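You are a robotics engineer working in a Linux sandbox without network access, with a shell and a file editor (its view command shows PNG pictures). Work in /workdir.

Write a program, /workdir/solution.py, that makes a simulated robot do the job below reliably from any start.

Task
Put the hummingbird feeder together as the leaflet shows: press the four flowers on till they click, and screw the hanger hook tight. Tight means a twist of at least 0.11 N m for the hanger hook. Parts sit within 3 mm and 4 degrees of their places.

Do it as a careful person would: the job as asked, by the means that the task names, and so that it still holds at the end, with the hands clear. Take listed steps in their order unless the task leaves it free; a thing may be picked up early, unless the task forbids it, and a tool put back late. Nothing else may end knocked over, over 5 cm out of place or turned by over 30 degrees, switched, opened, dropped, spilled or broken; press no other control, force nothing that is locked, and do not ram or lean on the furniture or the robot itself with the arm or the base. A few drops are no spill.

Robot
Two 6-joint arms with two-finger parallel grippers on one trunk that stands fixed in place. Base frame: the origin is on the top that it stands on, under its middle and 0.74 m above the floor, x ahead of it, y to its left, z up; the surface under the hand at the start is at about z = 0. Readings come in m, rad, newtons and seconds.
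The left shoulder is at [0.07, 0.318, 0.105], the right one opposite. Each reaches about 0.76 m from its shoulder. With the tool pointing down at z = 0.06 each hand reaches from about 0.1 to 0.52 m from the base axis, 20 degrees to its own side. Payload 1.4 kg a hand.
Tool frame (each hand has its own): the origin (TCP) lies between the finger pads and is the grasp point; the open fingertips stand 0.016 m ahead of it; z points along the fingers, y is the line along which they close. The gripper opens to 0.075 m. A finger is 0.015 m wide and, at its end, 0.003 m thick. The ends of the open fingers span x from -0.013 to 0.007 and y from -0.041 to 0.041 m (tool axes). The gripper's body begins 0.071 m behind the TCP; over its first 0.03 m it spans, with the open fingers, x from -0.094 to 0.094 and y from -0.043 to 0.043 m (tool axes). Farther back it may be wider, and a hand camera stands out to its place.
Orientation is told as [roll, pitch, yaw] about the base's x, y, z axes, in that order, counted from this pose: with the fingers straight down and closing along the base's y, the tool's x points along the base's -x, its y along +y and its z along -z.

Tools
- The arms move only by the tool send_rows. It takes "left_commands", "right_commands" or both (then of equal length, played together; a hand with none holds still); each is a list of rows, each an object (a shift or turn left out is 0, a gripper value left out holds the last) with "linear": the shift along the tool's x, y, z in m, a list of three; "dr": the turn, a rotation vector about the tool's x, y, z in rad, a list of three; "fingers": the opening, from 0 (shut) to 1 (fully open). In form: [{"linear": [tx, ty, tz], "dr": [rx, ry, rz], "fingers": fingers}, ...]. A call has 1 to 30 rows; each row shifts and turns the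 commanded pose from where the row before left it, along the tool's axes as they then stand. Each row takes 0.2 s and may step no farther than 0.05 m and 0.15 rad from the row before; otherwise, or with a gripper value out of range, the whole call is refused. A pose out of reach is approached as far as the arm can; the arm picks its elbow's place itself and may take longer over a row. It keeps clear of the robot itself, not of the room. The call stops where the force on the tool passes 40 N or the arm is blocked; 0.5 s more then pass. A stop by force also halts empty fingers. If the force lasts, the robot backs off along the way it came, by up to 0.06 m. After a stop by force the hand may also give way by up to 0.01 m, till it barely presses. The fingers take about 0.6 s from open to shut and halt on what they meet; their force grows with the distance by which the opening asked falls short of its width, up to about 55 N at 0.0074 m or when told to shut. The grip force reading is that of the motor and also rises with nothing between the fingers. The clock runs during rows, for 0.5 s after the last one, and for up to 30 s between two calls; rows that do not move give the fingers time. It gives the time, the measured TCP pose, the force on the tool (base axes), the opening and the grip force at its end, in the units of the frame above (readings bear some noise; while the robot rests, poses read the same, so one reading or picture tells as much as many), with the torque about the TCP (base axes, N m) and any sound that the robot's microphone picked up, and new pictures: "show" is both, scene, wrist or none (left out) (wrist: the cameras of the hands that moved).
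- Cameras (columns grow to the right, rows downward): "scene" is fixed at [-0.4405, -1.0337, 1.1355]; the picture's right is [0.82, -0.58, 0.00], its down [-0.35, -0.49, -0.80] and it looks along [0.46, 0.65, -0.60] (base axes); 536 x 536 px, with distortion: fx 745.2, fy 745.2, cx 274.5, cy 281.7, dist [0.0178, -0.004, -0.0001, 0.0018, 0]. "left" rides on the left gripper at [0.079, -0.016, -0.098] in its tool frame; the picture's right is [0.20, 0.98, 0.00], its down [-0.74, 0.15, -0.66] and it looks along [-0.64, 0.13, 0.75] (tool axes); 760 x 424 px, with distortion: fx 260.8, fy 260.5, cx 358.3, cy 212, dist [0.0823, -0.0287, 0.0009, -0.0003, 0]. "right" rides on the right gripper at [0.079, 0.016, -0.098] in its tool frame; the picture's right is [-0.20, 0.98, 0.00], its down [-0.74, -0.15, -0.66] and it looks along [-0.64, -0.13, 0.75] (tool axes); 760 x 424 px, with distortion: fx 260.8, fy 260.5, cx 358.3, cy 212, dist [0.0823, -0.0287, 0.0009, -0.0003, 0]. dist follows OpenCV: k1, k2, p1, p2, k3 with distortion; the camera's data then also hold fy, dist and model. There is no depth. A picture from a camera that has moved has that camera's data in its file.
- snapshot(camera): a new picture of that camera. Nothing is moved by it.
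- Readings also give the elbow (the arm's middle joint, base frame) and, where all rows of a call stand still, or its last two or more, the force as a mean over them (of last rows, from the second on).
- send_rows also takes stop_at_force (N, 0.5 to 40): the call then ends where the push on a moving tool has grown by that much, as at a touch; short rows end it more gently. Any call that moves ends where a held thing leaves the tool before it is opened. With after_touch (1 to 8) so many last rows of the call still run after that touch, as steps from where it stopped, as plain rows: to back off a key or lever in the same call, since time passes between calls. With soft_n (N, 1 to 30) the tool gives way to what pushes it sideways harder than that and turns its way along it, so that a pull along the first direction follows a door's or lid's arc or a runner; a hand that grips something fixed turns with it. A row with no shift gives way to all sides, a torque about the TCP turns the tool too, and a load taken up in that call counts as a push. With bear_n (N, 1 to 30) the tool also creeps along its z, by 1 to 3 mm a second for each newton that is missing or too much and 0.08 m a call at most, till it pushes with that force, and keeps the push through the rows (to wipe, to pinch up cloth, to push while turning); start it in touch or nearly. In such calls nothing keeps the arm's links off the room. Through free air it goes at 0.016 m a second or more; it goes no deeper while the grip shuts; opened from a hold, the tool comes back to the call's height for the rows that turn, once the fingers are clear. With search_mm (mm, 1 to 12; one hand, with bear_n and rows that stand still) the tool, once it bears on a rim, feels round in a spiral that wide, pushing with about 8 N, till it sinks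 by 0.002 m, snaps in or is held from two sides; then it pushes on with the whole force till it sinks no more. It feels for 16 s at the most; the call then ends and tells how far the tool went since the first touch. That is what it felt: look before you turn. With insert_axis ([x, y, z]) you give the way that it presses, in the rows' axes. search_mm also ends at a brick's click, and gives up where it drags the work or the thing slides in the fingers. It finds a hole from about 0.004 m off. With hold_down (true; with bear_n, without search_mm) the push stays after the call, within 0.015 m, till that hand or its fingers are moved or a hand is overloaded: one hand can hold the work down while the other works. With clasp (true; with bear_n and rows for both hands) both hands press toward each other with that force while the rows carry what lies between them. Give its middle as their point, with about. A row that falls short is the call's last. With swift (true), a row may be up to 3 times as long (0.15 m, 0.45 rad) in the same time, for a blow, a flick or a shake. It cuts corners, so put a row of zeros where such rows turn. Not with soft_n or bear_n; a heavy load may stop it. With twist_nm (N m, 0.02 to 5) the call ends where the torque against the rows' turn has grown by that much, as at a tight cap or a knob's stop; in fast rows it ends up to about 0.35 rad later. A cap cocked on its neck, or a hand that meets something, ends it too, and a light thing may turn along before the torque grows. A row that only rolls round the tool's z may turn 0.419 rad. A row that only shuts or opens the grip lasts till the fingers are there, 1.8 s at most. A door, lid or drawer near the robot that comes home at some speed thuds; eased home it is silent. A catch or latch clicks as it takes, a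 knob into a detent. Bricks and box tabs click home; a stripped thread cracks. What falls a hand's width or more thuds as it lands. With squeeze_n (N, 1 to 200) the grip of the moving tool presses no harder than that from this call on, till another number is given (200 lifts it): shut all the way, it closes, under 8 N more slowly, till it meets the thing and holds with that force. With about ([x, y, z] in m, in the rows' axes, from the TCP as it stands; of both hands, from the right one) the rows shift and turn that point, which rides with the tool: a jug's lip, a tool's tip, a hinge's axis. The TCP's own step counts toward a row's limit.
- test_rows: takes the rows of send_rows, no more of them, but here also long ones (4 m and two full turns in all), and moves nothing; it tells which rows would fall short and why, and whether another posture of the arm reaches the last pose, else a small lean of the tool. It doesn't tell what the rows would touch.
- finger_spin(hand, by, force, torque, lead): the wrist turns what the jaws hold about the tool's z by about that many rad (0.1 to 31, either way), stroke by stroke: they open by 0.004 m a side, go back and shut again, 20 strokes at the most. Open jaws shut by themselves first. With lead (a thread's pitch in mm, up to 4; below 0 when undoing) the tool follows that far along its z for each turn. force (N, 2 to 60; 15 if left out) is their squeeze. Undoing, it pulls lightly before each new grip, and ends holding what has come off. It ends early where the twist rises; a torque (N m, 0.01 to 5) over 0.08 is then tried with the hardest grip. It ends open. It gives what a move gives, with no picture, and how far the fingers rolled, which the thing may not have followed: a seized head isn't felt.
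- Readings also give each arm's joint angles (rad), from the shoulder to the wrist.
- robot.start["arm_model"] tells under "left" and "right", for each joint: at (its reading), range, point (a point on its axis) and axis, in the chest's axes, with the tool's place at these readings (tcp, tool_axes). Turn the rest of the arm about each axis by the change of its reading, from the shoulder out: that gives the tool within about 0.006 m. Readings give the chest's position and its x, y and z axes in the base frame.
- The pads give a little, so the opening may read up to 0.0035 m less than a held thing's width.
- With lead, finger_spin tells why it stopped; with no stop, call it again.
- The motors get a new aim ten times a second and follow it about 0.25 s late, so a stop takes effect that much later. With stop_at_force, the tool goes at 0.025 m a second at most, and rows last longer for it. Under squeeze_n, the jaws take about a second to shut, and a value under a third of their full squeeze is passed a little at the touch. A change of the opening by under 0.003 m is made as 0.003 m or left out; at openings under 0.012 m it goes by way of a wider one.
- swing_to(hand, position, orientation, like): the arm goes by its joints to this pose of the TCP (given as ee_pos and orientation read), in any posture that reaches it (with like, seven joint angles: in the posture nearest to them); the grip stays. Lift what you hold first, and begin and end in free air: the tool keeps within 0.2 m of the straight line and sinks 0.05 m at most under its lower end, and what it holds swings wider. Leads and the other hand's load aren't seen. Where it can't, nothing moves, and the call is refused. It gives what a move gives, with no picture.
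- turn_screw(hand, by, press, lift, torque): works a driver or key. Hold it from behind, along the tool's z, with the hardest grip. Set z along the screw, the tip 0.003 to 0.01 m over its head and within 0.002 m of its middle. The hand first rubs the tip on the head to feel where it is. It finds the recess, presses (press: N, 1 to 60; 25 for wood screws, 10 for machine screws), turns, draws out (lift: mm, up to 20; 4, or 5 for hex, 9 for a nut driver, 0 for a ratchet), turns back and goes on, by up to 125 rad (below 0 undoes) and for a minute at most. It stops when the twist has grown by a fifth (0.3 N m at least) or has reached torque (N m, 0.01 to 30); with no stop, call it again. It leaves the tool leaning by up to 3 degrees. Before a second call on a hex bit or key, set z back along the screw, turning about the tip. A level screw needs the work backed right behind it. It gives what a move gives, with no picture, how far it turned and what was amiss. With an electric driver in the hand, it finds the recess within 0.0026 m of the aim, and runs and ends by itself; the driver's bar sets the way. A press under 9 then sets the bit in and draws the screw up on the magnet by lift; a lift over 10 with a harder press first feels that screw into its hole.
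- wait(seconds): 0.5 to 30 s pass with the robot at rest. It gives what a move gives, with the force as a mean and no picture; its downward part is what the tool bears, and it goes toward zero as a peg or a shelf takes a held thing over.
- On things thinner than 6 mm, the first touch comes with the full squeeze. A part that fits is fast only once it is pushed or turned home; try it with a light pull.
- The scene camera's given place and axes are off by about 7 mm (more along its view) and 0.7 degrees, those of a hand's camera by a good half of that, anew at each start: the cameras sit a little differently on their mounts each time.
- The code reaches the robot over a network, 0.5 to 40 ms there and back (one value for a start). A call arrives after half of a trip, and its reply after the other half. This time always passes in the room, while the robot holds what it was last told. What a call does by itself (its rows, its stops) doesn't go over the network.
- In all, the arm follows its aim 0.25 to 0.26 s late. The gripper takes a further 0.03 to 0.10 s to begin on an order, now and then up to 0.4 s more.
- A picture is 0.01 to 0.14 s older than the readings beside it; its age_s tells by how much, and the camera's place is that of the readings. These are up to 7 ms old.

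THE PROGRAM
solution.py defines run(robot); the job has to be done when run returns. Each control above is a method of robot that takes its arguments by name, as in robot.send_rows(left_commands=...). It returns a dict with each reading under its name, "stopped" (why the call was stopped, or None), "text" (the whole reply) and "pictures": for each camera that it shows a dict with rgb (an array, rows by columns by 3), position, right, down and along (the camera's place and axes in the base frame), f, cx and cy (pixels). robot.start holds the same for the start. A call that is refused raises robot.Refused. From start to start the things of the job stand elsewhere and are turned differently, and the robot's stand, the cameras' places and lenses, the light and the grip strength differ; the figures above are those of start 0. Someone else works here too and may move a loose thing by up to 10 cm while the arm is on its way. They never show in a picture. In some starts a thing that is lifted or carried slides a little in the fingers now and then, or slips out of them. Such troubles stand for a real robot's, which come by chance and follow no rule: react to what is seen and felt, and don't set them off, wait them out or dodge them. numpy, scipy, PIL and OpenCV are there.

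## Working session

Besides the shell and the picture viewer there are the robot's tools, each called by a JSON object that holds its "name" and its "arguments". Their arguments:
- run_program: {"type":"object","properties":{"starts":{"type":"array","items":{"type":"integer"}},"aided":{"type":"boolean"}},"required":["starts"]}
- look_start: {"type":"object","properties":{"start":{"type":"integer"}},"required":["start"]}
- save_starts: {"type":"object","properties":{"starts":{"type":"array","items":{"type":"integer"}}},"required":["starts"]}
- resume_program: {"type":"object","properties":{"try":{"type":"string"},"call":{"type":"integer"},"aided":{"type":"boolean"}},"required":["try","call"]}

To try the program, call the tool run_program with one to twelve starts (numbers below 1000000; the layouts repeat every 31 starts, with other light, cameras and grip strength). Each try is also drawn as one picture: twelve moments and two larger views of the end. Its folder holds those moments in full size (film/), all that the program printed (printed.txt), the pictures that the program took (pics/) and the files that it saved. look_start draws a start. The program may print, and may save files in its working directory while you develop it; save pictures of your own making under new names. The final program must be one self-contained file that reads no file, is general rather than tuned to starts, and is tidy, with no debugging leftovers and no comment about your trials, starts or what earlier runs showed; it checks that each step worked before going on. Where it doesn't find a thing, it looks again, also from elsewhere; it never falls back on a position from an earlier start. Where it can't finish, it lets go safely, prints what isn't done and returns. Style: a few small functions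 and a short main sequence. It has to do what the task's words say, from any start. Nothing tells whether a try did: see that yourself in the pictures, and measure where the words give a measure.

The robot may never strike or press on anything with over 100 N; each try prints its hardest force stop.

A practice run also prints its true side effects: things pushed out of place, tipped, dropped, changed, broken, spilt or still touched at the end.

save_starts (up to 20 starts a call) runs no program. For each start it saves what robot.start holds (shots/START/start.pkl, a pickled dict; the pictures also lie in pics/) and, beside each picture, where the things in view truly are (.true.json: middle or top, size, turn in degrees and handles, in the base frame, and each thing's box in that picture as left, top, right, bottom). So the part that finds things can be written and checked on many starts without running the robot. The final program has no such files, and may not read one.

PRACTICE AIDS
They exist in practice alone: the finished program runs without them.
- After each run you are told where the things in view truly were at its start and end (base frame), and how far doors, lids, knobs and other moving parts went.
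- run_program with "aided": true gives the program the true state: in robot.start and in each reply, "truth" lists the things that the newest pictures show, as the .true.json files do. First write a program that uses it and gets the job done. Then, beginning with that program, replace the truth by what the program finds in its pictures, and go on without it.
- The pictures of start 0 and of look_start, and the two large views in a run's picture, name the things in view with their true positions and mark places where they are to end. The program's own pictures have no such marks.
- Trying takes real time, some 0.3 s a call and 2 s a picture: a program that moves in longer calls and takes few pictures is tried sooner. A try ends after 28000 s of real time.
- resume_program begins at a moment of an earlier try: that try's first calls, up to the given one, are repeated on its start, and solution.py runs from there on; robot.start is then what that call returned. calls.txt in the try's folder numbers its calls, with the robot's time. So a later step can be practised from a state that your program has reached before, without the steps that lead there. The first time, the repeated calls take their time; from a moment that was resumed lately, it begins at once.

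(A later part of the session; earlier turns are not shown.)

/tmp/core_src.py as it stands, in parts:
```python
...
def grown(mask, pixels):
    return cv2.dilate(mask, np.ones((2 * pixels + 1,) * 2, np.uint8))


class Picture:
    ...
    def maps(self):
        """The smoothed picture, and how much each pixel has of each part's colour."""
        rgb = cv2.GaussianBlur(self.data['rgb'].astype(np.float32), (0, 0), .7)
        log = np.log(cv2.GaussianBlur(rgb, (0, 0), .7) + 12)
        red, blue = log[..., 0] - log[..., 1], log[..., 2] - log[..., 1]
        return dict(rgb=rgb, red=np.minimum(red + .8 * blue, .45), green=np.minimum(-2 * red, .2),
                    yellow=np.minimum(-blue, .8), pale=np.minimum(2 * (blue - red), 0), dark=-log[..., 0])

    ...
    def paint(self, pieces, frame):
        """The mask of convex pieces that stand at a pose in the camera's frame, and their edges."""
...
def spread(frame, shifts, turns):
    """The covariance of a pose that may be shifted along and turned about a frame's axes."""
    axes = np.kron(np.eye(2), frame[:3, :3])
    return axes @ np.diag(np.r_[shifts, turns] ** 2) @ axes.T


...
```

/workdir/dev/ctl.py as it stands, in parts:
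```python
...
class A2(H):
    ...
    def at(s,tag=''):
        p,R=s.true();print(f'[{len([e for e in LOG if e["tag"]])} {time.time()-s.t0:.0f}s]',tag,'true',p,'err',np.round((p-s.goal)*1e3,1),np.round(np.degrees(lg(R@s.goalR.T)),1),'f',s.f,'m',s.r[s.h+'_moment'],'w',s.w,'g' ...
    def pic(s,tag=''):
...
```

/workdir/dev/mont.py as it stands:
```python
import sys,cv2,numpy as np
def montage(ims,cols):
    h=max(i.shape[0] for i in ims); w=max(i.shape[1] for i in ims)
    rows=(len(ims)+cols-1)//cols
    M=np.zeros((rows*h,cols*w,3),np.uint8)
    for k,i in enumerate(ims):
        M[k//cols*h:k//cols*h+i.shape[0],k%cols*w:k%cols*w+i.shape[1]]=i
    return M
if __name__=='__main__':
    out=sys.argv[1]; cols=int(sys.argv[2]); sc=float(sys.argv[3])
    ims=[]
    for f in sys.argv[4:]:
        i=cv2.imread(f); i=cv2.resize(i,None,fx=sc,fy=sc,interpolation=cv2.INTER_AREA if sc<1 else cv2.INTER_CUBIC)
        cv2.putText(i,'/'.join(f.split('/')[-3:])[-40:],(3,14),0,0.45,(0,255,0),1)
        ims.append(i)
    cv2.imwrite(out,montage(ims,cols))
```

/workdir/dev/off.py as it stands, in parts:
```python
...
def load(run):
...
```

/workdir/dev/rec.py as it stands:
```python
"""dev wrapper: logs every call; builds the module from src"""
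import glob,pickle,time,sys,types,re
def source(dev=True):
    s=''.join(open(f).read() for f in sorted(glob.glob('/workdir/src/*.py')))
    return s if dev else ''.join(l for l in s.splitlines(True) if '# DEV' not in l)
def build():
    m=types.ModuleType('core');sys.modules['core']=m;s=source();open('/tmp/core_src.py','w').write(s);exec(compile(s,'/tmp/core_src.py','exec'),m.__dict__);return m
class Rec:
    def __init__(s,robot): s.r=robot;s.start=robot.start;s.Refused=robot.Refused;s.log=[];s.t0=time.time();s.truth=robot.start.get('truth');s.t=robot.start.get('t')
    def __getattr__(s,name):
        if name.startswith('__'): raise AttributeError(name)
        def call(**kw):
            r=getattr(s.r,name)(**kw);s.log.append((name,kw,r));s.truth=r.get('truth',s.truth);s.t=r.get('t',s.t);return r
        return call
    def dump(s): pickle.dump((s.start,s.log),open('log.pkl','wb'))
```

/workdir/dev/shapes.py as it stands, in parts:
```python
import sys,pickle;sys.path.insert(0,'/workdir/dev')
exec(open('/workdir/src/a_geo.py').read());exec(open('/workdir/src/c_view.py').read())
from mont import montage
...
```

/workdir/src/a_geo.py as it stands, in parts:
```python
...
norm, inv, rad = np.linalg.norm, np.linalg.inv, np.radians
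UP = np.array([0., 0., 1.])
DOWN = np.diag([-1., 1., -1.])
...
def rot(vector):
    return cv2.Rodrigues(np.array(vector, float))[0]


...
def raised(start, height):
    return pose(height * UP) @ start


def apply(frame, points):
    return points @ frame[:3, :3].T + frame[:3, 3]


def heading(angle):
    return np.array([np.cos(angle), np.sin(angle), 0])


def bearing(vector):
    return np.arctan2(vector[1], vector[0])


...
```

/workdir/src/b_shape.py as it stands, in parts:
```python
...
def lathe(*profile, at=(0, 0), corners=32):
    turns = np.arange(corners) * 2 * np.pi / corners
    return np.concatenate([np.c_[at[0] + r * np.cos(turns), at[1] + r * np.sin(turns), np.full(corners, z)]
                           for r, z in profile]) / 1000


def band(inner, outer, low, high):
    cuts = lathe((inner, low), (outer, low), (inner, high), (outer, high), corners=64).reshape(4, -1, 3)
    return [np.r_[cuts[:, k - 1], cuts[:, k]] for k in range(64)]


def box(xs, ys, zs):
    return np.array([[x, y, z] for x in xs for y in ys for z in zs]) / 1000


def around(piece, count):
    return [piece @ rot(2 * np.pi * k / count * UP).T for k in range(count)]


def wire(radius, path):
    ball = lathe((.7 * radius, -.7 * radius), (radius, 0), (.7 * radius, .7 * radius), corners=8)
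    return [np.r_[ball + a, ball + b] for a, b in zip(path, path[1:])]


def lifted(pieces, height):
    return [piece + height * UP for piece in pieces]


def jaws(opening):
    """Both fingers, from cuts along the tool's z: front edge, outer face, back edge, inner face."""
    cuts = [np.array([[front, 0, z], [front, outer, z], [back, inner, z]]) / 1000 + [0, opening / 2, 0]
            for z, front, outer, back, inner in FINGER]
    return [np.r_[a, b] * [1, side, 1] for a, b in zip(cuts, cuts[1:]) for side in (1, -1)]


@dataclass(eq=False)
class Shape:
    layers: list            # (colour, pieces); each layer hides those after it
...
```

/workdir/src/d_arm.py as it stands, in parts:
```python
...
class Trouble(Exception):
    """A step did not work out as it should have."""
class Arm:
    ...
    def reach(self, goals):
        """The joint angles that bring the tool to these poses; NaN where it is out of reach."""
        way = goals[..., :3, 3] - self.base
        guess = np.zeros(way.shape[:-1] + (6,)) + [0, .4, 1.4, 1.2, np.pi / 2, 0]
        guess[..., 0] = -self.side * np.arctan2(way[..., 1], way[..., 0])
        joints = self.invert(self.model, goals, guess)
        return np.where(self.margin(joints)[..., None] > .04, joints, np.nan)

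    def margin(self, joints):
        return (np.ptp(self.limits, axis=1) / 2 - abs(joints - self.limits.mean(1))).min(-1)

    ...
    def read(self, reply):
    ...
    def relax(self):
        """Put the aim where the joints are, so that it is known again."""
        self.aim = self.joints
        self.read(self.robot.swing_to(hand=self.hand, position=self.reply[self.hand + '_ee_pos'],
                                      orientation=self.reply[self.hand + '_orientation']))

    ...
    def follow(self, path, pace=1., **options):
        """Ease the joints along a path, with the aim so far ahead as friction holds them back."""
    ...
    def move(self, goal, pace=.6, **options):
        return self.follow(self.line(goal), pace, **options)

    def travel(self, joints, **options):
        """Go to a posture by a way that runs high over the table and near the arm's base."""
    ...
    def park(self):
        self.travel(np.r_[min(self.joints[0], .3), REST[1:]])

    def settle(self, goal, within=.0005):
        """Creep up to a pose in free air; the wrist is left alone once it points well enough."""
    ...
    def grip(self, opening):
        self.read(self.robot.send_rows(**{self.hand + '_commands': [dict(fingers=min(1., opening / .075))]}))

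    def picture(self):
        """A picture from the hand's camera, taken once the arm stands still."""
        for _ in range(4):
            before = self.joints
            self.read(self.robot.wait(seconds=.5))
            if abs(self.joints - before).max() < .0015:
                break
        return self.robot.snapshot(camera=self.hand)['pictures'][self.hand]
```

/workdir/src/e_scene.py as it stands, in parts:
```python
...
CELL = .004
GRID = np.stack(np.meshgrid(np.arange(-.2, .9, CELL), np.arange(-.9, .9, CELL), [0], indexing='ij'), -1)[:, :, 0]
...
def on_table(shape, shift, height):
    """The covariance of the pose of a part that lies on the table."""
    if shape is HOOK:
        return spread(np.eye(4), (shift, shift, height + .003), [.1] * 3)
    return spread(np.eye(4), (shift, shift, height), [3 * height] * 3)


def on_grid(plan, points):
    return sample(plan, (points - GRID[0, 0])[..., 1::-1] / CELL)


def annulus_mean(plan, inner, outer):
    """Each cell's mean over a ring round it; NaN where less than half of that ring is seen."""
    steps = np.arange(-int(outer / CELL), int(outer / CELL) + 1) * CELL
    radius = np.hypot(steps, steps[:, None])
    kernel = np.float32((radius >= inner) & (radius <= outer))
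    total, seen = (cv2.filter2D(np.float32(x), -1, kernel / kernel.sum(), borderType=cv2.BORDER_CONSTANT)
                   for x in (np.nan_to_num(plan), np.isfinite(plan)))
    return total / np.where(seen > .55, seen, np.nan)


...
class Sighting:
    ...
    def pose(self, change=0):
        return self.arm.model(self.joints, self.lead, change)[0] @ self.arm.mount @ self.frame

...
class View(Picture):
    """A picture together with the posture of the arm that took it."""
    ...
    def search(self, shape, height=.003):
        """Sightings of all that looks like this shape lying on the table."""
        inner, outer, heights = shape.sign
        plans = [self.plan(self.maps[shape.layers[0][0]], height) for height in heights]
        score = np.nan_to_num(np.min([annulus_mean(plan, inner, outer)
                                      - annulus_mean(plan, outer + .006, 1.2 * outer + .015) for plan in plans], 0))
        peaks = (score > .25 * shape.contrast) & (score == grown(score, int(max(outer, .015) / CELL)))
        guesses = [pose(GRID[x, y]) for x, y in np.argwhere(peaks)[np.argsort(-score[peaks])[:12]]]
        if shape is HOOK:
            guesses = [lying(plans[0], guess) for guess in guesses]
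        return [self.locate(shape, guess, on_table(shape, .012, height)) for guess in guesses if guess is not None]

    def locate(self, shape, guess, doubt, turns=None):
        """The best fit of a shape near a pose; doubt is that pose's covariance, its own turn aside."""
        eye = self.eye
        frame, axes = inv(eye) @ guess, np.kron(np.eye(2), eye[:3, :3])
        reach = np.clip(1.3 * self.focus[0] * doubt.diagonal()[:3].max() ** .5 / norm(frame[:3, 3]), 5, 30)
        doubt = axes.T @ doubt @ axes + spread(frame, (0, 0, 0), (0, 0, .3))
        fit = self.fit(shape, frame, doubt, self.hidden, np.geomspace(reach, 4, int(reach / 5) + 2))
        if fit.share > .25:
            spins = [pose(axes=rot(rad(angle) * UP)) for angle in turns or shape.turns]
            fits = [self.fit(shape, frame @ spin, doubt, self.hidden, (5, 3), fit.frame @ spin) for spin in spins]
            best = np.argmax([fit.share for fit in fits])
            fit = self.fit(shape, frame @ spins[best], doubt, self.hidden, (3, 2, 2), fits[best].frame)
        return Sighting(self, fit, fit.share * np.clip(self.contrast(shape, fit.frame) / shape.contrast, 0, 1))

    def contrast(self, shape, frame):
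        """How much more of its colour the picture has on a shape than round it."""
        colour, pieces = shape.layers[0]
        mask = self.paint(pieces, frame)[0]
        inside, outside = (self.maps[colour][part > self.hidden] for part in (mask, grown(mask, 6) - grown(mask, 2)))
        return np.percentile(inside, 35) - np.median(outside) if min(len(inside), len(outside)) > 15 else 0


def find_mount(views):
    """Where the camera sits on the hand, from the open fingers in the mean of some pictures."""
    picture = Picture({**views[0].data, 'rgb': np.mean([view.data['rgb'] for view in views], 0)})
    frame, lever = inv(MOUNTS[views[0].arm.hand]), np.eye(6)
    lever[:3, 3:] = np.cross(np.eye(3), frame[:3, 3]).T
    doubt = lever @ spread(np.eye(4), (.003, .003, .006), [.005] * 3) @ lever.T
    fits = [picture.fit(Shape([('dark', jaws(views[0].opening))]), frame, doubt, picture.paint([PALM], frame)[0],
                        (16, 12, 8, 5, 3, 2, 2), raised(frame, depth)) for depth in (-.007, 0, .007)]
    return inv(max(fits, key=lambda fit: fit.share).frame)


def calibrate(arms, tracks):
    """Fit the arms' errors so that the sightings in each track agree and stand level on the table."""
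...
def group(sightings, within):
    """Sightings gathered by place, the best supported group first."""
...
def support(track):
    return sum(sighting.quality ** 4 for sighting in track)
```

```bash
cd /workdir && python - <<'E'
s=open('src/b_shape.py').read()
a=s.index("@dataclass(eq=False)\nclass Shape")
s=s[:a]+'''def hand(opening):
    """Points all over the hand: fingers, palm, camera and wrist."""
    blocks = [box(np.linspace(-94, 7, 6), np.linspace(-75, 75, 7), (-71, -95)),
              box((50, 80, 105), (-38, 0, 38), (-85, -115)), box((-85, -44, 0), (-40, 0, 40), (-130, -180))]
    return np.concatenate(jaws(opening) + blocks)


@dataclass(eq=False)
class Shape:
    name: str
    layers: list            # (colour, pieces); each layer hides those after it
    holes: list = ()        # rims of dark holes
    turns: tuple = (0,)     # turns about its axis, in degrees, from which a fit is started
    radius: float = 0
    sign: tuple = ()        # to search by: colour, its contrast, inner and outer radius, heights
    grip: tuple = ()        # height of the fingertips, width, and gap of the open fingers

    @property
    def pieces(self):
        return [piece for _, pieces in self.layers for piece in pieces]


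FINGER = [(16, 6.4, 2.5, -5.4, .1), (12, 6.3, 3.5, -9, 0), (2, 6.3, 5.2, -18.1, .15), (-11, 6.5, 7.4, -29.8, .9),
          (-25, 6.6, 13, -42.5, 1.7), (-40, 6.6, 19.3, -56.1, 2.7), (-71, 6.6, 32, -84, 4.6)]
PALM = box((7, -90), (-80, 80), (-45, -90))
LEDGE, BRIM, FLAT, HUB, PEG, TIP = .018, .0315, .0109, .0285, .0182, .096
BANDS = band(93, 98, 0, 10.5) + band(68.2, 72, 0, 10.3)
LID = [lathe((72, 0), (72, 8.7), (69.5, 10.9), corners=64), lathe((16, 10), (16, 27.5), (15, 28.5))]
LID += around(lathe((5, 10), (5, 18.2), at=(47.6, 0), corners=12), 4)
PORTS = around(lathe((1.75, 18.2), at=(47.6, 0), corners=12), 4)
THREAD = lathe((2.8, 85), (2.8, 95), (2, 96))
LOOP = [(.0133 * np.cos(a), 0, .1018 + .0133 * np.sin(a)) for a in np.linspace(-.8, 3.73, 10)]

DISH = Shape('nectar dish', [('yellow', [lathe((4.7, 2.3), (4.7, 88.7)), THREAD]),
                             ('pale', [lathe((62, 0), (67, 15), corners=64),
                                       lathe((72.5, 14.4), (72.5, 18), corners=64),
                                       lathe((67.8, 18), (67.8, 37.5), corners=64)])],
             radius=.0725, sign=('yellow', .2, 0, .005, (.02, .045, .07)), grip=(.065, .0095, .04))
RING = Shape('perch ring', [('red', BANDS + around(box((70, 94), (-3, 3), (2.4, 8.3)), 8))], turns=range(0, 45, 9),
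             radius=.098, sign=('red', .33, .068, .098, (.006,)), grip=(.002, .005, .021))
COVER = Shape('feeder cover', [('red', LID)], [lathe((5.7, 28.5), corners=12)] + PORTS, turns=range(0, 90, 10),
              radius=.072, sign=('red', .33, 0, .072, (.008,)), grip=(.0135, .032, .052))
FLOWER = Shape('feeder flower', [('yellow', [lathe((8.5, 0), (8.5, 12))]
                                  + around(lathe((6.3, 14.5), (6.3, 15.8), at=(8.8, 0)), 5))],
               [lathe((1.7, 11), corners=12)], turns=range(0, 72, 18),
               radius=.015, sign=('yellow', .33, 0, .015, (.012,)), grip=(.004, .028, .05))
MOAT = Shape('ant moat', [('green', [lathe((24.6, 0), (25.5, 23), corners=48), lathe((9.5, 20), (9.5, 25.5))])],
             [lathe((5.7, 25.5), corners=12)],
             radius=.0255, sign=('green', .33, 0, .026, (.013,)), grip=(.005, .051, .075))
HOOK = Shape('hanger hook', [('yellow', [lathe((7.8, 0), (7.8, 15)), lathe((12.4, 12.2), (12.4, 26.3))]
                              + wire(1.75, [(0, 0, .025), (0, 0, .0845)] + LOOP))], turns=range(0, 360, 30),
             radius=.07, sign=('yellow', .2, 0, .013, (.014,)), grip=(.003, .0035, .024))


def assembly(fitted):
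    """The feeder's shape with these parts on the dish; fitted holds each one's shape and pose on it."""
    def placed(kind):
        return [apply(seat, piece) for shape, seat in fitted if shape is kind for piece in shape.pieces]

    covered = bool(placed(COVER))
    floor = max([2.3] + [1000 * piece[:, 2].max() for piece in placed(COVER) + placed(MOAT)])
    flowers = [seat[:2, 3] for shape, seat in fitted if shape is FLOWER]
    ports = [port for port in PORTS if covered and all(norm(port[0, :2] - at) > .02 for at in flowers)]
    layers = [('yellow', [lathe((4.7, floor), (4.7, 88.7)), THREAD]), ('green', placed(MOAT)),
              ('yellow', placed(FLOWER)), ('red', placed(COVER) + placed(RING))]
    return Shape('feeder', [layer for layer in layers if layer[1]], lifted(ports, BRIM), radius=RING.radius,
                 turns=range(0, 360, 10), sign=('red', .3, 0 if covered else .068, .098, (.028,)), grip=DISH.grip)


'''
open('src/b_shape.py','w').write(s)
s=open('src/e_scene.py').read()
s=s.replace('''        inner, outer, heights = shape.sign
        plans = [self.plan(self.maps[shape.layers[0][0]], height) for height in heights]''','''        colour, contrast, inner, outer, levels = shape.sign
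        plans = [self.plan(self.maps[colour], level) for level in levels]''').replace(".25 * shape.contrast",".25 * contrast")
s=s.replace("fit.share * np.clip(self.contrast(shape, fit.frame) / shape.contrast, 0, 1))","fit.share * np.clip(self.contrast(shape, fit.frame), 0, 1))")
s=s.replace('''        """How much more of its colour the picture has on a shape than round it."""
        colour, pieces = shape.layers[0]
        mask = self.paint(pieces, frame)[0]
''','''        """How far a shape's colour stands out from what is round it; 1 is as far as it should."""
        colour, usual = shape.sign[:2]
        mask = self.paint(dict(shape.layers)[colour], frame)[0]
''').replace("return np.percentile(inside, 35) - np.median(outside) if","return (np.percentile(inside, 35) - np.median(outside)) / usual if")
s=s.replace("Shape([('dark', jaws(views[0].opening))])","fingers").replace("    fits = [picture.fit(fingers","    fingers = Shape('fingers', [('dark', jaws(views[0].opening))])\n    fits = [picture.fit(fingers")
s+='''def find_clutter(views, taken):
    """Likely heights of all that is not plain table top; taken marks where the parts lie."""
    rough = []
    for view in views:
        red, green, blue = np.log(np.moveaxis(view.maps['rgb'], -1, 0) + 8)
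        plans = [view.plan(image, 0) for image in (green, 3 * (red - green), 3 * (blue - green))]
        rough.append(norm([plan - annulus_mean(plan, 0, .016) for plan in plans], axis=0))
    rough = np.ma.median(np.ma.masked_invalid(rough), 0).filled(.3)
    rough = cv2.GaussianBlur(np.minimum(rough, .3), (0, 0), 1)
    taken = distance(~taken) < .022
    plain = taken | (rough < np.median(rough[~taken & (distance(~taken) < .03)]) + .05)
    labels = cv2.connectedComponents(np.uint8(distance(plain) > .02))[1]
    free = plain & (distance(~np.isin(labels, labels[taken & (labels > 0)])) < .03)
    return np.minimum(.02 * ~free + 1.5 * distance(~free), .28).astype(np.float32)


'''
s=s.replace('''def annulus_mean(''','''def distance(mask):
    """How far each cell of a mask lies from the nearest cell outside it."""
    return CELL * cv2.distanceTransform(np.uint8(mask), cv2.DIST_L2, 5)


def annulus_mean(''')
open('src/e_scene.py','w').write(s)
s=open('src/a_geo.py').read()
s=s.replace("    return points @ frame[:3, :3].T + frame[:3, 3]","    return points @ frame[..., :3, :3].swapaxes(-1, -2) + frame[..., None, :3, 3].reshape(\n        frame.shape[:-2] + (1, 3) if frame.ndim > 2 else 3)") if 0 else s
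s=s.replace('''def apply(''','''def spun(angle):
    return pose(axes=rot(angle * UP))


def apply(''')
open('src/a_geo.py','w').write(s)
E
sed -i 's/pose(axes=rot(rad(angle) \* UP))/spun(rad(angle))/' src/e_scene.py
cat > src/f_bench.py <<'E'
# ---------------------------------------------------------------- the bench and all that is on it

SURVEY = ([[rad(turn), -.6, 1.7, 1.35, 1.35, 1.65] for turn in (-40, 0, 40, 80)]
          + [[rad(turn), -.6, 1.7, 1.35, 1.79, -1.65] for turn in (85, 45, 5, -35)])
KIT = (DISH, RING, COVER, FLOWER, FLOWER, FLOWER, FLOWER, MOAT, HOOK)
SPINS = np.array([spun(rad(angle)) for angle in range(0, 360, 15)])
HOVER = .05


@dataclass(eq=False)
class Part:
    shape: Shape
    pose: np.ndarray
    track: list         # its sightings since it last moved


@dataclass
class Plan:
    cost: float
    arm: Arm = None
    grasp: np.ndarray = None    # the tool's pose where it takes the part
    goal: np.ndarray = None     # the part's pose where it is set down


def pinch(place, yaw, pitch, tips):
    """The tool's pose with its pads at a place, leaning about the line along which they close."""
    axes = rot(yaw * UP) @ DOWN @ rot((0, -pitch, 0))
    height = tips + .008 * np.cos(pitch) + .0084 * abs(np.sin(pitch))
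    return pose(np.r_[place[:2], height] - axes @ (-.002, 0, .008), axes)


def grasps(part, pitch):
    """Ways to take a part, in groups within which it sits alike in the hand."""
    frame, tips = part.pose, part.shape.grip[0]
    if part.shape is HOOK:
        place = apply(frame, .04 * UP)
        return [[pinch(place, bearing(side * frame[:, 2]), pitch, max(tips, place[2] - .011))] for side in (1, -1)]
    if part.shape is RING:
        gaps = bearing(frame[:, 0]) + rad(np.arange(22.5, 360, 45))
        return [[pinch(frame[:3, 3] + .0955 * heading(at), at + side, pitch, tips) for at in gaps]
                for side in rad((90, -90))]
    return [[pinch(frame[:3, 3], yaw, pitch, tips) for yaw in rad(range(0, 360, 15))]]


def raise_map(heights, pieces):
    for piece in pieces:
        corners = cv2.convexHull(np.int32((piece - GRID[0, 0])[:, 1::-1] / CELL * 16))
        heights = np.maximum(heights, cv2.fillConvexPoly(0 * heights, corners, float(piece[:, 2].max()), 8, 4))
    return heights


class Bench:
    """What is known of the table, the parts and the arms."""

    def __init__(self, robot):
        self.arms = [Arm(robot, 'left'), Arm(robot, 'right')]
        self.parts, self.tracks, self.fitted = [], [], []
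        self.clutter = np.zeros(GRID.shape[:2], np.float32)

    def part(self, shape):
        return next(part for part in self.parts if part.shape is shape)

    @property
    def feeder(self):
        return self.parts[0]

    def survey(self):
        """Look all over the table with both hands, learn the arms' errors and find the parts."""
        views = []
        for arm in self.arms:
            arm.relax()
            arm.follow([np.r_[arm.joints[0], REST[1:]]])
        for arm in self.arms:
            for posture in SURVEY:
                arm.follow([posture], 1.3)
                views.append(View(arm))
            arm.follow([REST], 1.3)
            arm.mount = find_mount(views[-len(SURVEY):])
        self.study(views)

    def study(self, views):
        def groups(shape, height, within):
            return group([seen for view in views for seen in view.search(shape, height) if seen.quality > .55], within)

        self.tracks = [track for shape in KIT[:3] for track in groups(shape, .015, .1)[:1]]
        calibrate(self.arms, self.tracks)
        found = list(zip(KIT, self.tracks))
        for shape in (FLOWER, MOAT, HOOK):
            tracks = [track for track in groups(shape, .003, .025) if shape is HOOK or support(track) > .5]
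            found += [(shape, track) for track in tracks[:KIT.count(shape)]]
        self.tracks = [track for shape, track in found if shape is not HOOK]
        r = calibrate(self.arms, self.tracks)
        print('chi', np.median(r).round(2), r.max().round(1), [(s.name[-4:], round(float(support(t)), 1)) for s, t in found])  # DEV
        self.parts = [Part(shape, grounded(shape, track[0].pose()), track) for shape, track in found]
        taken = self.heights() > 0
        for part in self.parts:
            taken |= (norm(GRID - part.pose[:3, 3], axis=2) < part.shape.radius) & (part.shape is not HOOK)
        self.clutter = find_clutter(views, taken)

    def heights(self, *skip):
        """How high things stand on each cell of the table."""
        robot = [lathe((60, 70)), lathe((40, 600))]
        robot += [lathe((55, 150)) + arm.base for arm in self.arms]
        parts = [apply(part.pose, piece) for part in self.parts if part not in skip for piece in part.shape.pieces]
        return raise_map(self.clutter, robot + parts)

    def effort(self, arm, tools, rise, opening, heights):
        """How hard it is for an arm to bring its tool straight down to each of these poses."""
        joints = arm.reach(np.array([tools, raised(tools, rise)]))
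        points = hand(opening) @ tools[:, :3, :3].swapaxes(1, 2) + tools[:, None, :3, 3]
        crowding = sum(weight * np.maximum(np.nanmax(on_grid(grown(heights, cells), points) - points[..., 2], 1), 0)
                       for cells, weight in ((0, 60), (2, 20), (5, 5)))
        strain = (.02 / arm.margin(joints) + .03 * joints[..., 5] ** 2 + .1 * joints[..., 1] ** 2).max(0)
        return np.nan_to_num(crowding + strain + 1000 * np.maximum(.001 - points[..., 2].min(1), 0), nan=np.inf)

    def plan(self, part, goals, rise, arms=None, toll=0, pitches=range(-30, 50, 10)):
        """The easiest way to take a part and to lower it by rise onto one of the goals, each with its toll."""
        heights, opening, best = self.heights(part), part.shape.grip[2], Plan(np.inf)
        for arm in arms or self.arms:
            for pitch in sorted(rad(pitches), key=abs):
                for tools in map(np.array, grasps(part, pitch)):
                    costs = self.effort(arm, tools, HOVER, opening, heights) + 2 * pitch ** 2
                    grasp, cost = tools[costs.argmin()], costs.min()
                    if cost + np.min(toll) < best.cost:
                        costs = cost + toll + self.effort(arm, goals @ inv(part.pose) @ grasp, rise, opening, heights)
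                        if costs.min() < best.cost:
                            best = Plan(costs.min(), arm, grasp, goals[costs.argmin()])
        return best

    def note(self, part, view, seen):
        """Learn from a sighting of a part that lies on the table, and take it as the part's pose."""
        if part.shape is not HOOK:
            if not part.track or norm((seen.pose() - part.track[-1].pose())[:2, 3]) > .02:
                part.track = []
                self.tracks.append(part.track)
            part.track.append(seen)
            r = calibrate(self.arms, self.tracks)
            print('   chi', np.median(r).round(2), [r[sum(map(len, self.tracks[:k + 1])) - 1].round(1) for k, t in enumerate(self.tracks) if t is part.track])  # DEV
            seen = view.locate(part.shape, grounded(part.shape, seen.pose()), on_table(part.shape, .005, .001), (0,))
        part.pose = seen.pose()

    def spot(self, part, view):
        """Find a part in a view, where it was or near there; tells whether it was found."""
        turns = (0,) if part is self.feeder else None
        seen = view.locate(part.shape, grounded(part.shape, part.pose), on_table(part.shape, .008, .002), turns)
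        print('   spot', part.shape.name, round(seen.quality, 2), (1000 * (seen.pose() - part.pose)[:3, 3]).round(1))  # DEV
        if seen.quality < .6:
            others = [other.pose[:2, 3] for other in self.parts if other.shape is part.shape and other is not part]
            found = [seen for seen in view.search(part.shape)
                     if seen.quality > .6 and all(norm(seen.pose()[:2, 3] - at) > .02 for at in others)]
            if not found:
                return False
            seen = max(found, key=lambda seen: seen.quality)
        self.note(part, view, seen)
        return True


def grounded(shape, frame):
    """The nearest pose in which a part lies on the table."""
    if shape is HOOK:
        return raised(frame, np.clip(apply(frame, .019 * UP)[2], .0124, .023) - apply(frame, .019 * UP)[2])
    return pose(frame[:3, 3] * [1, 1, 0], rot(bearing(frame[:, 0]) * UP))


E
cat > dev/t6.py <<'E'
from off import *
ims=[]
for s in sys.argv[1:]:
    arms,shots,truth=load(f'runs/008_start{s}');V=[]
    B=Bench(arms['left'].robot);B.arms=list(arms.values())
    for a,d,q,aim,dq in shots: a.joints,a.aim=q,aim;V.append(View(a,d))
    for a in arms.values(): a.mount=find_mount([v for v in V if v.arm is a])
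    t0=time.time();B.study(V);print(s,'%.0fs'%(time.time()-t0))
    ims.append(cv2.applyColorMap(np.uint8(np.clip(B.heights()/.2,0,1)**.5*255),2)[::-1,::-1])
    F=B.feeder.pose
    for p in B.parts[1:]:
        if p.shape is HOOK: continue
        t0=time.time();z={RING:LEDGE,COVER:BRIM,FLOWER:BRIM+FLAT,MOAT:BRIM+HUB}[p.shape];P=B.plan(p,F@raised(SPINS,z),.03 if p.shape is FLOWER else TIP+.008-z)
        print('  ',p.shape.name,'%.2f'%P.cost,P.arm and (P.arm.hand,np.degrees(np.arccos(-P.grasp[2,2])).round(),P.arm.reach(P.grasp).round(2)),'%.1fs'%(time.time()-t0))
cv2.imwrite(f'dev/c{sys.argv[1]}.png',montage(ims,3))
E
(python dev/t6.py 0 7 12 > /tmp/o1 2>&1 &  python dev/t6.py 17 24 30 > /tmp/o2 2>&1; wait); cat /tmp/o1 /tmp/o2; python dev/mont.py dev/a.png 1 1.3 dev/c0.png dev/c17.png
```

```text
chi 1.38 8.4 [('dish', 4.9), ('ring', 2.2), ('over', 6.8), ('ower', 7.0), ('ower', 5.0), ('ower', 4.5), ('ower', 3.9), ('moat', 4.8), ('hook', 0.8)]
0 24s
   perch ring 0.23 ('left', np.float64(0.0), array([-0.87,  0.25,  1.99,  0.9 ,  1.59,  0.32])) 0.2s
   feeder cover 0.91 ('left', np.float64(30.0), array([ 0.75,  0.86,  0.99,  0.74,  1.56, -0.03])) 0.2s
   feeder flower 0.40 ('left', np.float64(0.0), array([ 0.99, -0.25,  2.46,  0.92,  1.58, -0.85])) 0.2s
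   feeder flower 0.45 ('left', np.float64(10.0), array([ 1.29,  0.75,  1.17,  1.02,  1.57, -0.03])) 0.2s
   feeder flower 0.40 ('left', np.float64(0.0), array([ 0.5 , -0.25,  2.47,  0.92,  1.58, -0.82])) 0.2s
   feeder flower 0.38 ('left', np.float64(10.0), array([0.63, 0.43, 1.68, 0.83, 1.59, 0.1 ])) 0.2s
   ant moat 0.89 ('left', np.float64(20.0), array([-0.45,  0.08,  2.3 ,  1.12,  1.56,  0.07])) 0.1s
chi 1.51 11.3 [('dish', 3.9), ('ring', 1.8), ('over', 6.8), ('ower', 3.6), ('ower', 3.2), ('ower', 2.9), ('ower', 1.9), ('moat', 3.5), ('hook', 0.9)]
7 24s
   perch ring 0.23 ('left', np.float64(0.0), array([ 0.41,  0.16,  2.11,  0.88,  1.53, -0.62])) 0.2s
   feeder cover 0.41 ('right', np.float64(10.0), array([0.08, 0.2 , 1.98, 0.75, 1.56, 0.1 ])) 0.2s
   feeder flower 1.31 ('right', np.float64(40.0), array([ 1.11, -0.18,  2.48,  0.52,  0.89, -1.13])) 0.2s
   feeder flower 0.47 ('left', np.float64(10.0), array([0.46, 0.73, 1.23, 1.  , 1.56, 0.26])) 0.2s
   feeder flower 0.44 ('right', np.float64(10.0), array([0.45, 0.46, 1.66, 0.82, 1.62, 0.47])) 0.2s
   feeder flower 0.45 ('right', np.float64(10.0), array([ 0.63,  0.59,  1.47,  0.86,  1.52, -0.13])) 0.3s
   ant moat 1.66 ('left', np.float64(40.0), array([ 1.21, -0.5 ,  2.68,  0.6 ,  0.9 , -0.97])) 0.3s
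chi 1.31 16.1 [('dish', 3.9), ('ring', 3.7), ('over', 4.9), ('ower', 7.0), ('ower', 6.0), ('ower', 3.9), ('ower', 2.0), ('moat', 2.6), ('hook', 1.2)]
12 23s
   perch ring 0.22 ('left', np.float64(0.0), array([ 0.07,  0.23,  2.01,  0.88,  1.55, -0.3 ])) 0.2s
   feeder cover 0.42 ('left', np.float64(10.0), array([1.38, 0.63, 1.36, 0.95, 1.55, 0.07])) 0.2s
   feeder flower 1.14 ('left', np.float64(30.0), array([0.1 , 0.18, 2.31, 1.15, 1.38, 0.31])) 0.1s
   feeder flower 0.34 ('left', np.float64(0.0), array([1.05, 0.31, 1.91, 0.91, 1.55, 0.  ])) 0.2s
   feeder flower 0.38 ('left', np.float64(0.0), array([ 0.99,  0.58,  1.51,  1.03,  1.55, -0.06])) 0.2s
   feeder flower 3.44 ('left', np.float64(40.0), array([ 2.11, -0.58,  2.71,  0.45,  2.01,  0.68])) 0.1s
   ant moat 0.61 ('left', np.float64(20.0), array([-0.25,  1.02,  0.73,  1.01,  1.54,  0.01])) 0.1s
chi 1.23 9.0 [('dish', 3.3), ('ring', 3.0), ('over', 1.4), ('ower', 7.3), ('ower', 4.8), ('ower', 3.4), ('ower', 2.3), ('moat', 5.7), ('hook', 3.4)]
17 28s
   perch ring 0.23 ('right', np.float64(0.0), array([0.44, 0.47, 1.67, 0.95, 1.54, 0.06])) 0.5s
   feeder cover 0.40 ('right', np.float64(10.0), array([-1.28,  0.5 ,  1.56,  0.85,  1.54, -0.01])) 0.2s
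   feeder flower 3.62 ('right', np.float64(20.0), array([ 0.52, -0.12,  2.48,  1.08,  1.54, -0.04])) 0.2s
   feeder flower 0.35 ('right', np.float64(0.0), array([ 0.46, -0.12,  2.36,  0.85,  1.55, -0.63])) 0.2s
   feeder flower 0.40 ('right', np.float64(0.0), array([-0.72, -0.16,  2.39,  0.85,  1.53,  0.82])) 0.2s
   feeder flower 0.55 ('right', np.float64(10.0), array([-0.92, -0.01,  2.24,  0.7 ,  1.6 ,  0.34])) 0.1s
   ant moat 0.39 ('right', np.float64(20.0), array([1.15, 0.83, 1.04, 0.85, 1.58, 0.06])) 0.2s
chi 1.34 9.1 [('dish', 5.8), ('ring', 1.3), ('over', 7.0), ('ower', 4.9), ('ower', 4.9), ('ower', 4.6), ('ower', 3.5), ('moat', 1.0), ('hook', 0.3)]
24 21s
   perch ring 0.39 ('right', np.float64(10.0), array([ 0.62,  0.91,  0.91,  1.11,  1.45, -0.56])) 0.3s
   feeder cover 0.33 ('right', np.float64(10.0), array([ 1.21, -0.  ,  2.19,  0.71,  1.54, -0.04])) 0.2s
   feeder flower 0.43 ('right', np.float64(10.0), array([1.13, 0.74, 1.19, 0.96, 1.57, 0.14])) 0.2s
   feeder flower 0.52 ('left', np.float64(10.0), array([ 0.44, -0.29,  2.48,  0.78,  1.69,  0.7 ])) 0.2s
   feeder flower 0.52 ('left', np.float64(10.0), array([ 0.43,  0.22,  1.99,  0.71,  1.57, -0.08])) 0.2s
   feeder flower 0.44 ('right', np.float64(10.0), array([0.91, 0.69, 1.29, 0.96, 1.65, 0.7 ])) 0.3s
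   ant moat 1.25 ('left', np.float64(40.0), array([0.26, 0.99, 0.85, 0.56, 1.76, 0.2 ])) 0.3s
chi 1.37 10.9 [('dish', 4.3), ('ring', 3.0), ('over', 6.9), ('ower', 7.0), ('ower', 3.8), ('ower', 3.5), ('ower', 2.1), ('moat', 1.4), ('hook', 0.6)]
30 22s
   perch ring 0.23 ('left', np.float64(0.0), array([-0.92,  0.08,  2.18,  0.88,  1.55,  0.36])) 0.2s
   feeder cover 0.63 ('left', np.float64(20.0), array([ 0.71,  0.93,  0.85,  1.  ,  1.51, -0.06])) 0.2s
   feeder flower 0.36 ('left', np.float64(0.0), array([ 0.83, -0.18,  2.41,  0.91,  1.54, -0.74])) 0.1s
   feeder flower 3.12 ('left', np.float64(40.0), array([ 1.28, -0.38,  2.61,  0.52,  0.93, -0.95])) 0.1s
   feeder flower 1.00 ('left', np.float64(20.0), array([1.28, 0.51, 1.7 , 0.92, 1.18, 1.55])) 0.2s
   feeder flower 0.49 ('left', np.float64(10.0), array([0.05, 0.64, 1.39, 0.94, 1.59, 0.31])) 0.2s
   ant moat 0.77 ('left', np.float64(30.0), array([-0.55,  0.82,  1.13,  0.67,  1.66,  0.2 ])) 0.1s
```

View /workdir/dev/a.png

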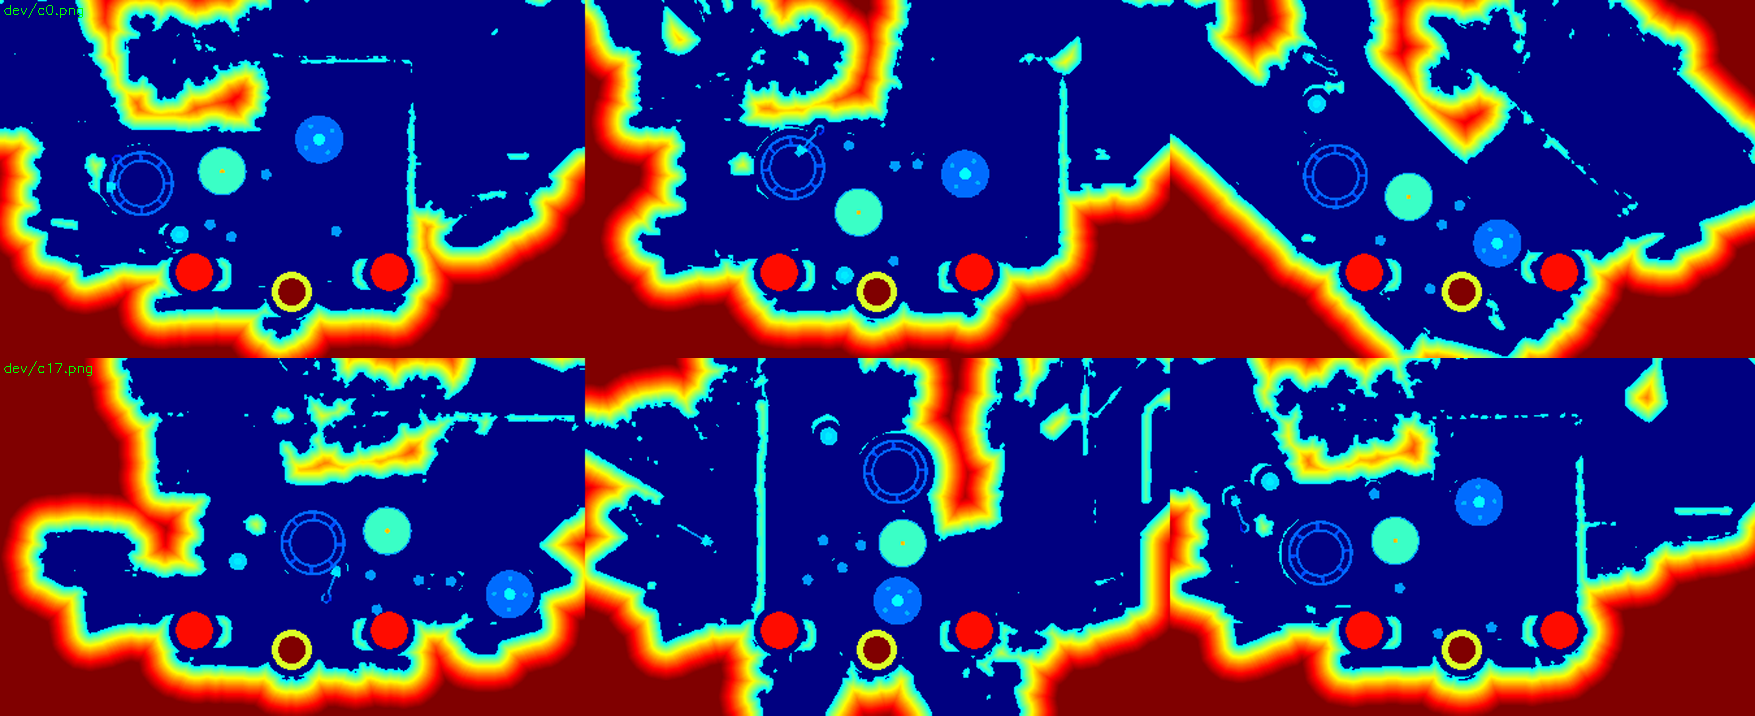

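```bash
cd /workdir && python - <<'E'
s=open('src/f_bench.py').read()
s=s.replace("    arm: Arm = None\n","    arm: Arm = None\n    pitch: float = 0\n").replace("Plan(costs.min(), arm, grasp,","Plan(costs.min(), arm, pitch, grasp,")
open('src/f_bench.py','w').write(s)
E
cat > src/g_task.py <<'E'
# ---------------------------------------------------------------- picking and placing

def nearest(poses, to):
    return min(poses, key=lambda frame: norm(gap(frame, to) * np.repeat([1, .1], 3)))


def take(bench, part, planner):
    """Pick a part up as the planner says, after a close look at it; returns the plan."""
    for _ in range(4):
        plan = planner()
        if plan.arm is None:
            raise Trouble(f'the {part.shape.name} is out of reach')
        arm = plan.arm
        print(' take', part.shape.name, arm.hand, 'cost %.2f pitch %.0f' % (plan.cost, np.degrees(plan.pitch)), arm.reach(plan.grasp).round(2))  # DEV
        bench.make_way(arm)
        arm.travel(arm.reach(raised(plan.grasp, HOVER)), opening=.075)
        if not bench.spot(part, View(arm)):
            raise Trouble(f'the {part.shape.name} is gone')
        grasp = nearest(np.concatenate(grasps(part, plan.pitch)), plan.grasp)
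        if norm(gap(grasp, plan.grasp)[:3]) < .025:
            break
    _, width, opening = part.shape.grip
    arm.move(raised(grasp, .03), opening=opening)
    arm.settle(raised(grasp, .03), .0015)
    arm.move(grasp, .4)
    arm.settle(grasp, .001)
    tell(arm, 'at grasp', grasp)  # DEV
    arm.grip(0)
    tell(arm, 'shut', grasp)  # DEV
    arm.held, part.track = inv(arm.tool) @ part.pose, []
    arm.move(raised(grasp, HOVER))
    tell(arm, 'lifted', raised(grasp, HOVER), part)  # DEV
    return plan


def check_hold(arm, part, view):
    """See how a part sits in the fingers, and hide it from further fits."""
    tool = arm.tool
    doubt = spread(tool, (.003, .002, .002), (.03, .06, .03))
    seen = view.locate(part.shape, tool @ arm.held, doubt, (0,) if part.shape in (RING, COVER) else None)
    print('   held', round(seen.quality, 2), (1000 * gap(arm.held, arm.mount @ seen.frame)).round(1))  # DEV
    keep(view, 'held')  # DEV
    arm.held = arm.mount @ seen.frame
    view.hidden = view.hidden + grown(view.paint(part.shape.pieces, seen.frame)[0], 3)


def level_at(frame, place):
    """The upright pose at a place that is turned like this one."""
    return pose(place, rot(rotvec_between(frame[:3, 2], UP)) @ frame[:3, :3])


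def rotvec_between(a, b):
    axis = np.cross(a, b)
    return axis / max(norm(axis), 1e-9) * np.arctan2(norm(axis), a @ b)


def offer(bench, part, seat, rise, aside=0):
    """Fetch a part and hold it so far over its seat on the feeder; returns the arm and its pose at the seat."""
    feeder = bench.feeder
    plan = take(bench, part, lambda: bench.plan(part, feeder.pose @ pose(seat) @ SPINS, rise))
    arm = plan.arm
    tool = raised(plan.goal @ inv(arm.held), rise)
    looks = arm.reach(np.array([tool @ pose((0, side * aside, 0)) for side in (1, -1)]))
    arm.travel(looks[np.nanargmax(arm.margin(looks))])
    view = View(arm)
    check_hold(arm, part, view)
    if not bench.spot(feeder, view):
        raise Trouble('the feeder is gone')
    keep(view, 'feeder')  # DEV
    tool = level_at(arm.tool @ arm.held, apply(feeder.pose, np.array(seat))) @ inv(arm.held)
    arm.move(raised(tool, rise))
    arm.settle(raised(tool, rise))
    tell(arm, 'over', raised(tool, rise), part, seat)  # DEV
    return arm, tool


def lower(arm, tool, heights, part=None, seat=None):
    for height in heights:
        arm.move(raised(tool, height), .25)
        tell(arm, 'down %.0f' % (1000 * height), raised(tool, height), part, seat)  # DEV


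def let_go(arm, part, rise=HOVER):
    arm.grip(part.shape.grip[2])
    part.pose, arm.held = arm.tool @ arm.held, None
    arm.move(raised(arm.tool, rise))


def confirm(bench, arm, part, seat):
    feeder = bench.feeder
    feeder.track = []
    arm.grip(.075)
    view = View(arm)
    seen = view.locate(part.shape, part.pose, spread(np.eye(4), (.002, .002, .003), [.03] * 3), (0,))
    keep(view, 'placed')  # DEV
    place = seen.pose()
    print('   placed', round(seen.quality, 2), (1000 * (place[:3, 3] - apply(feeder.pose, np.array(seat)))).round(1), 'tilt', np.degrees(place[:2, 2]).round(1))  # DEV
    frame = grounded(part.shape, place if part.shape in (RING, COVER) else feeder.pose)
    turn = spun(bearing(feeder.pose[:, 0]) - bearing(frame[:, 0]))
    bench.fitted = [(shape, turn @ at) for shape, at in bench.fitted]
    bench.fitted.append((part.shape, pose(seat) @ spun(bearing(place[:, 0]) - bearing(frame[:, 0]))))
    bench.parts.remove(part)
    feeder.shape, feeder.pose = assembly(bench.fitted), frame
    bench.spot(feeder, view)
    keep(view, 'after')  # DEV
    tell(arm, 'done', arm.tool, part, seat)  # DEV


E
python - <<'E'
s=open('/workdir/src/f_bench.py').read()
s=s.replace('''    def study(self''','''    def make_way(self, arm):
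        """Draw the other arm back."""
        for other in self.arms:
            if other is not arm and (other.joints[0] > .4 or abs(other.joints - REST)[1:].max() > .2):
                other.park()

    def study(self''')
open('/workdir/src/f_bench.py','w').write(s)
E
cat > dev/rec.py <<'E'
"""dev wrapper: logs every call; builds the module from src"""
import os
os.environ.setdefault('OPENBLAS_NUM_THREADS','1')
import glob,pickle,time,sys,types,re,io
import numpy as np,cv2
def source(dev=True):
    s=''.join(open(f).read() for f in sorted(glob.glob('/workdir/src/*.py')))
    return s if dev else ''.join(l for l in s.splitlines(True) if '# DEV' not in l)
def build():
    m=types.ModuleType('core');sys.modules['core']=m;s=source();p=f'/tmp/core_{abs(hash(s))%99999}.py';open(p,'w').write(s);exec(compile(s,p,'exec'),m.__dict__)
    cv2.setNumThreads(1);np.set_printoptions(suppress=True,linewidth=200,legacy='1.25');m.tell=tell;m.keep=keep
    return m
CUR=None;N=[0];SHOTS=[]
def truth_of(R,name,near=None):
    T=[t for t in (R.truth or []) if t['name']==name]
    if not T: return None
    return T[0] if near is None else min(T,key=lambda t:np.linalg.norm(np.array(t['centre'])-near))
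def tell(arm,tag,goal,part=None,seat=None):
    import core as C
    R=arm.robot;e=C.gap(goal,arm.tool);r=arm.reply;h=arm.hand;x=''
    if part is not None and R.truth:
        est=(arm.tool@arm.held if arm.held is not None else part.pose)[:3,3];t=truth_of(R,part.shape.name,est);d=truth_of(R,'nectar dish')
        if t:
            x=f"| true z {t['foot_top_z'][0]*1e3:.0f} tilt {t['tilt']}"
            if d and seat is not None:
                o=np.array(t['centre'])-d['centre'];c=truth_of(R,'feeder cover')
                if np.hypot(*seat[:2])>.01 and c: o=min((np.array(t['centre'])-c['centre']-.0476*C.heading(np.radians(c['yaw']+45+90*k)) for k in range(4)),key=lambda v:np.hypot(*v[:2]))
                x+=f" off {(o[:2]*1e3).round().astype(int)} dish {d['centre'][:2]} t{d['tilt']}"
    snd=[l for l in r['text'].split('\n') if not l.startswith(('left_','right_','chest','t:','left joints','right joints'))]
    print(f"  [{R.n} {R.t:.0f}s] {tag} e{(e[:3]*1e3).round(1)} {np.degrees(np.linalg.norm(e[3:])):.1f}d f{np.round(r[h+'_contact_force']).astype(int)} w{arm.opening*1e3:.1f}",x,*snd)
def keep(view,tag):
    import core as C
    R=view.dev_rows;uv=R[:,6:8]
    if not len(uv): return
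    b=np.array([*np.maximum(uv.min(0)-15,0),*(uv.max(0)+15)]).astype(int)
    im=view.data['rgb'][b[1]:b[3],b[0]:b[2],::-1];k=min(470/im.shape[1],330/im.shape[0]);im=cv2.resize(im,None,fx=k,fy=k,interpolation=cv2.INTER_CUBIC)
    for q,o in zip(uv,R[:,5]): cv2.circle(im,tuple(np.round((q-b[:2])*k+(k-1)/2).astype(int)),1,(0,255,0) if abs(o)<1 else (255,0,0),-1)
    cv2.putText(im,f'{view.arm.robot.n} {tag}',(3,14),0,.5,(255,255,255));N[0]+=1;cv2.imwrite(f'fit{N[0]:03d}_{tag}.jpg',im)
class Rec:
    def __init__(s,robot,n=0):
        global CUR;CUR=s
        s.r=robot;s.start=robot.start;s.Refused=robot.Refused;s.log=[];s.t0=time.time();s.truth=robot.start.get('truth');s.t=robot.start.get('t');s.n=n
    def __getattr__(s,name):
        if name.startswith('__'): raise AttributeError(name)
        def call(**kw):
            r=getattr(s.r,name)(**kw);s.n+=1;s.truth=r.get('truth',s.truth);s.t=r.get('t',s.t)
            s.log.append((name,kw,{k:v for k,v in r.items() if k!='pictures'}));return r
        return call
    def dump(s): pickle.dump(({k:v for k,v in s.start.items() if k!='pictures'},s.log),open('log.pkl','wb'))
SHAPES=('DISH','RING','COVER','FLOWER','MOAT','HOOK')
class P(pickle.Pickler):
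    def persistent_id(s,o):
        import core
        if isinstance(o,Rec): return 'robot'
        for n in SHAPES:
            if o is getattr(core,n): return n
class U(pickle.Unpickler):
    def persistent_load(s,k):
        import core
        return s.robot if k=='robot' else getattr(core,k)
def save(R,tag,*state):
    P(open(f'ck_{tag}.pkl','wb')).dump((R.n,state));print(f'== checkpoint {tag} call {R.n} t {R.t:.0f} cpu {time.process_time():.0f} real {time.time()-R.t0:.0f}')
def restore(R,path):
    u=U(open(path,'rb'));u.robot=R;R.n,state=u.load();return state
E
cat > solution.py <<'E'
import sys; sys.path.insert(0,'/workdir/dev')
import rec,time
C=rec.build();from core import *
def run(robot):
    R=rec.Rec(robot)
    try:
        B=Bench(R);B.survey();rec.save(R,'survey',B)
        for p in B.parts:
            t=rec.truth_of(R,p.shape.name,p.pose[:3,3])
            if t and p.shape is not HOOK: print(p.shape.name[-5:],((p.pose[:3,3]-t['centre'])[:2]*1e3).round(),end='; ')
        print()
        p=B.part(RING);seat=(0,0,LEDGE);arm,tool=offer(B,p,seat,.088)
        arm.move(raised(tool,.028));arm.settle(raised(tool,.028));lower(arm,tool,(.012,0),p,seat);let_go(arm,p,.08);confirm(B,arm,p,seat);rec.save(R,'ring',B)
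        p=B.part(COVER);seat=(0,0,BRIM);arm,tool=offer(B,p,seat,.075,.11)
        lower(arm,tool,(.055,.035,.012,0,-.003),p,seat);let_go(arm,p,.07);confirm(B,arm,p,seat);rec.save(R,'cover',B)
        p=B.part(FLOWER);seat=(.0476,0,BRIM+FLAT);arm,tool=offer(B,p,seat,.03)
        arm.move(raised(tool,.011));arm.settle(raised(tool,.011));tell(arm,'near',raised(tool,.011),p,seat);rec.save(R,'flower',B,arm,p,tool,seat)
        lower(arm,tool,(.005,0,-.004,-.008,-.012,-.016,-.020),p,seat);arm.move(tool);let_go(arm,p);confirm(B,arm,p,seat)
    finally: R.dump()
E
python -c "
import ast;ast.parse(open('/workdir/solution.py').read())
import sys;sys.path.insert(0,'dev');import rec;rec.build()"
```

```text
(no output)
```

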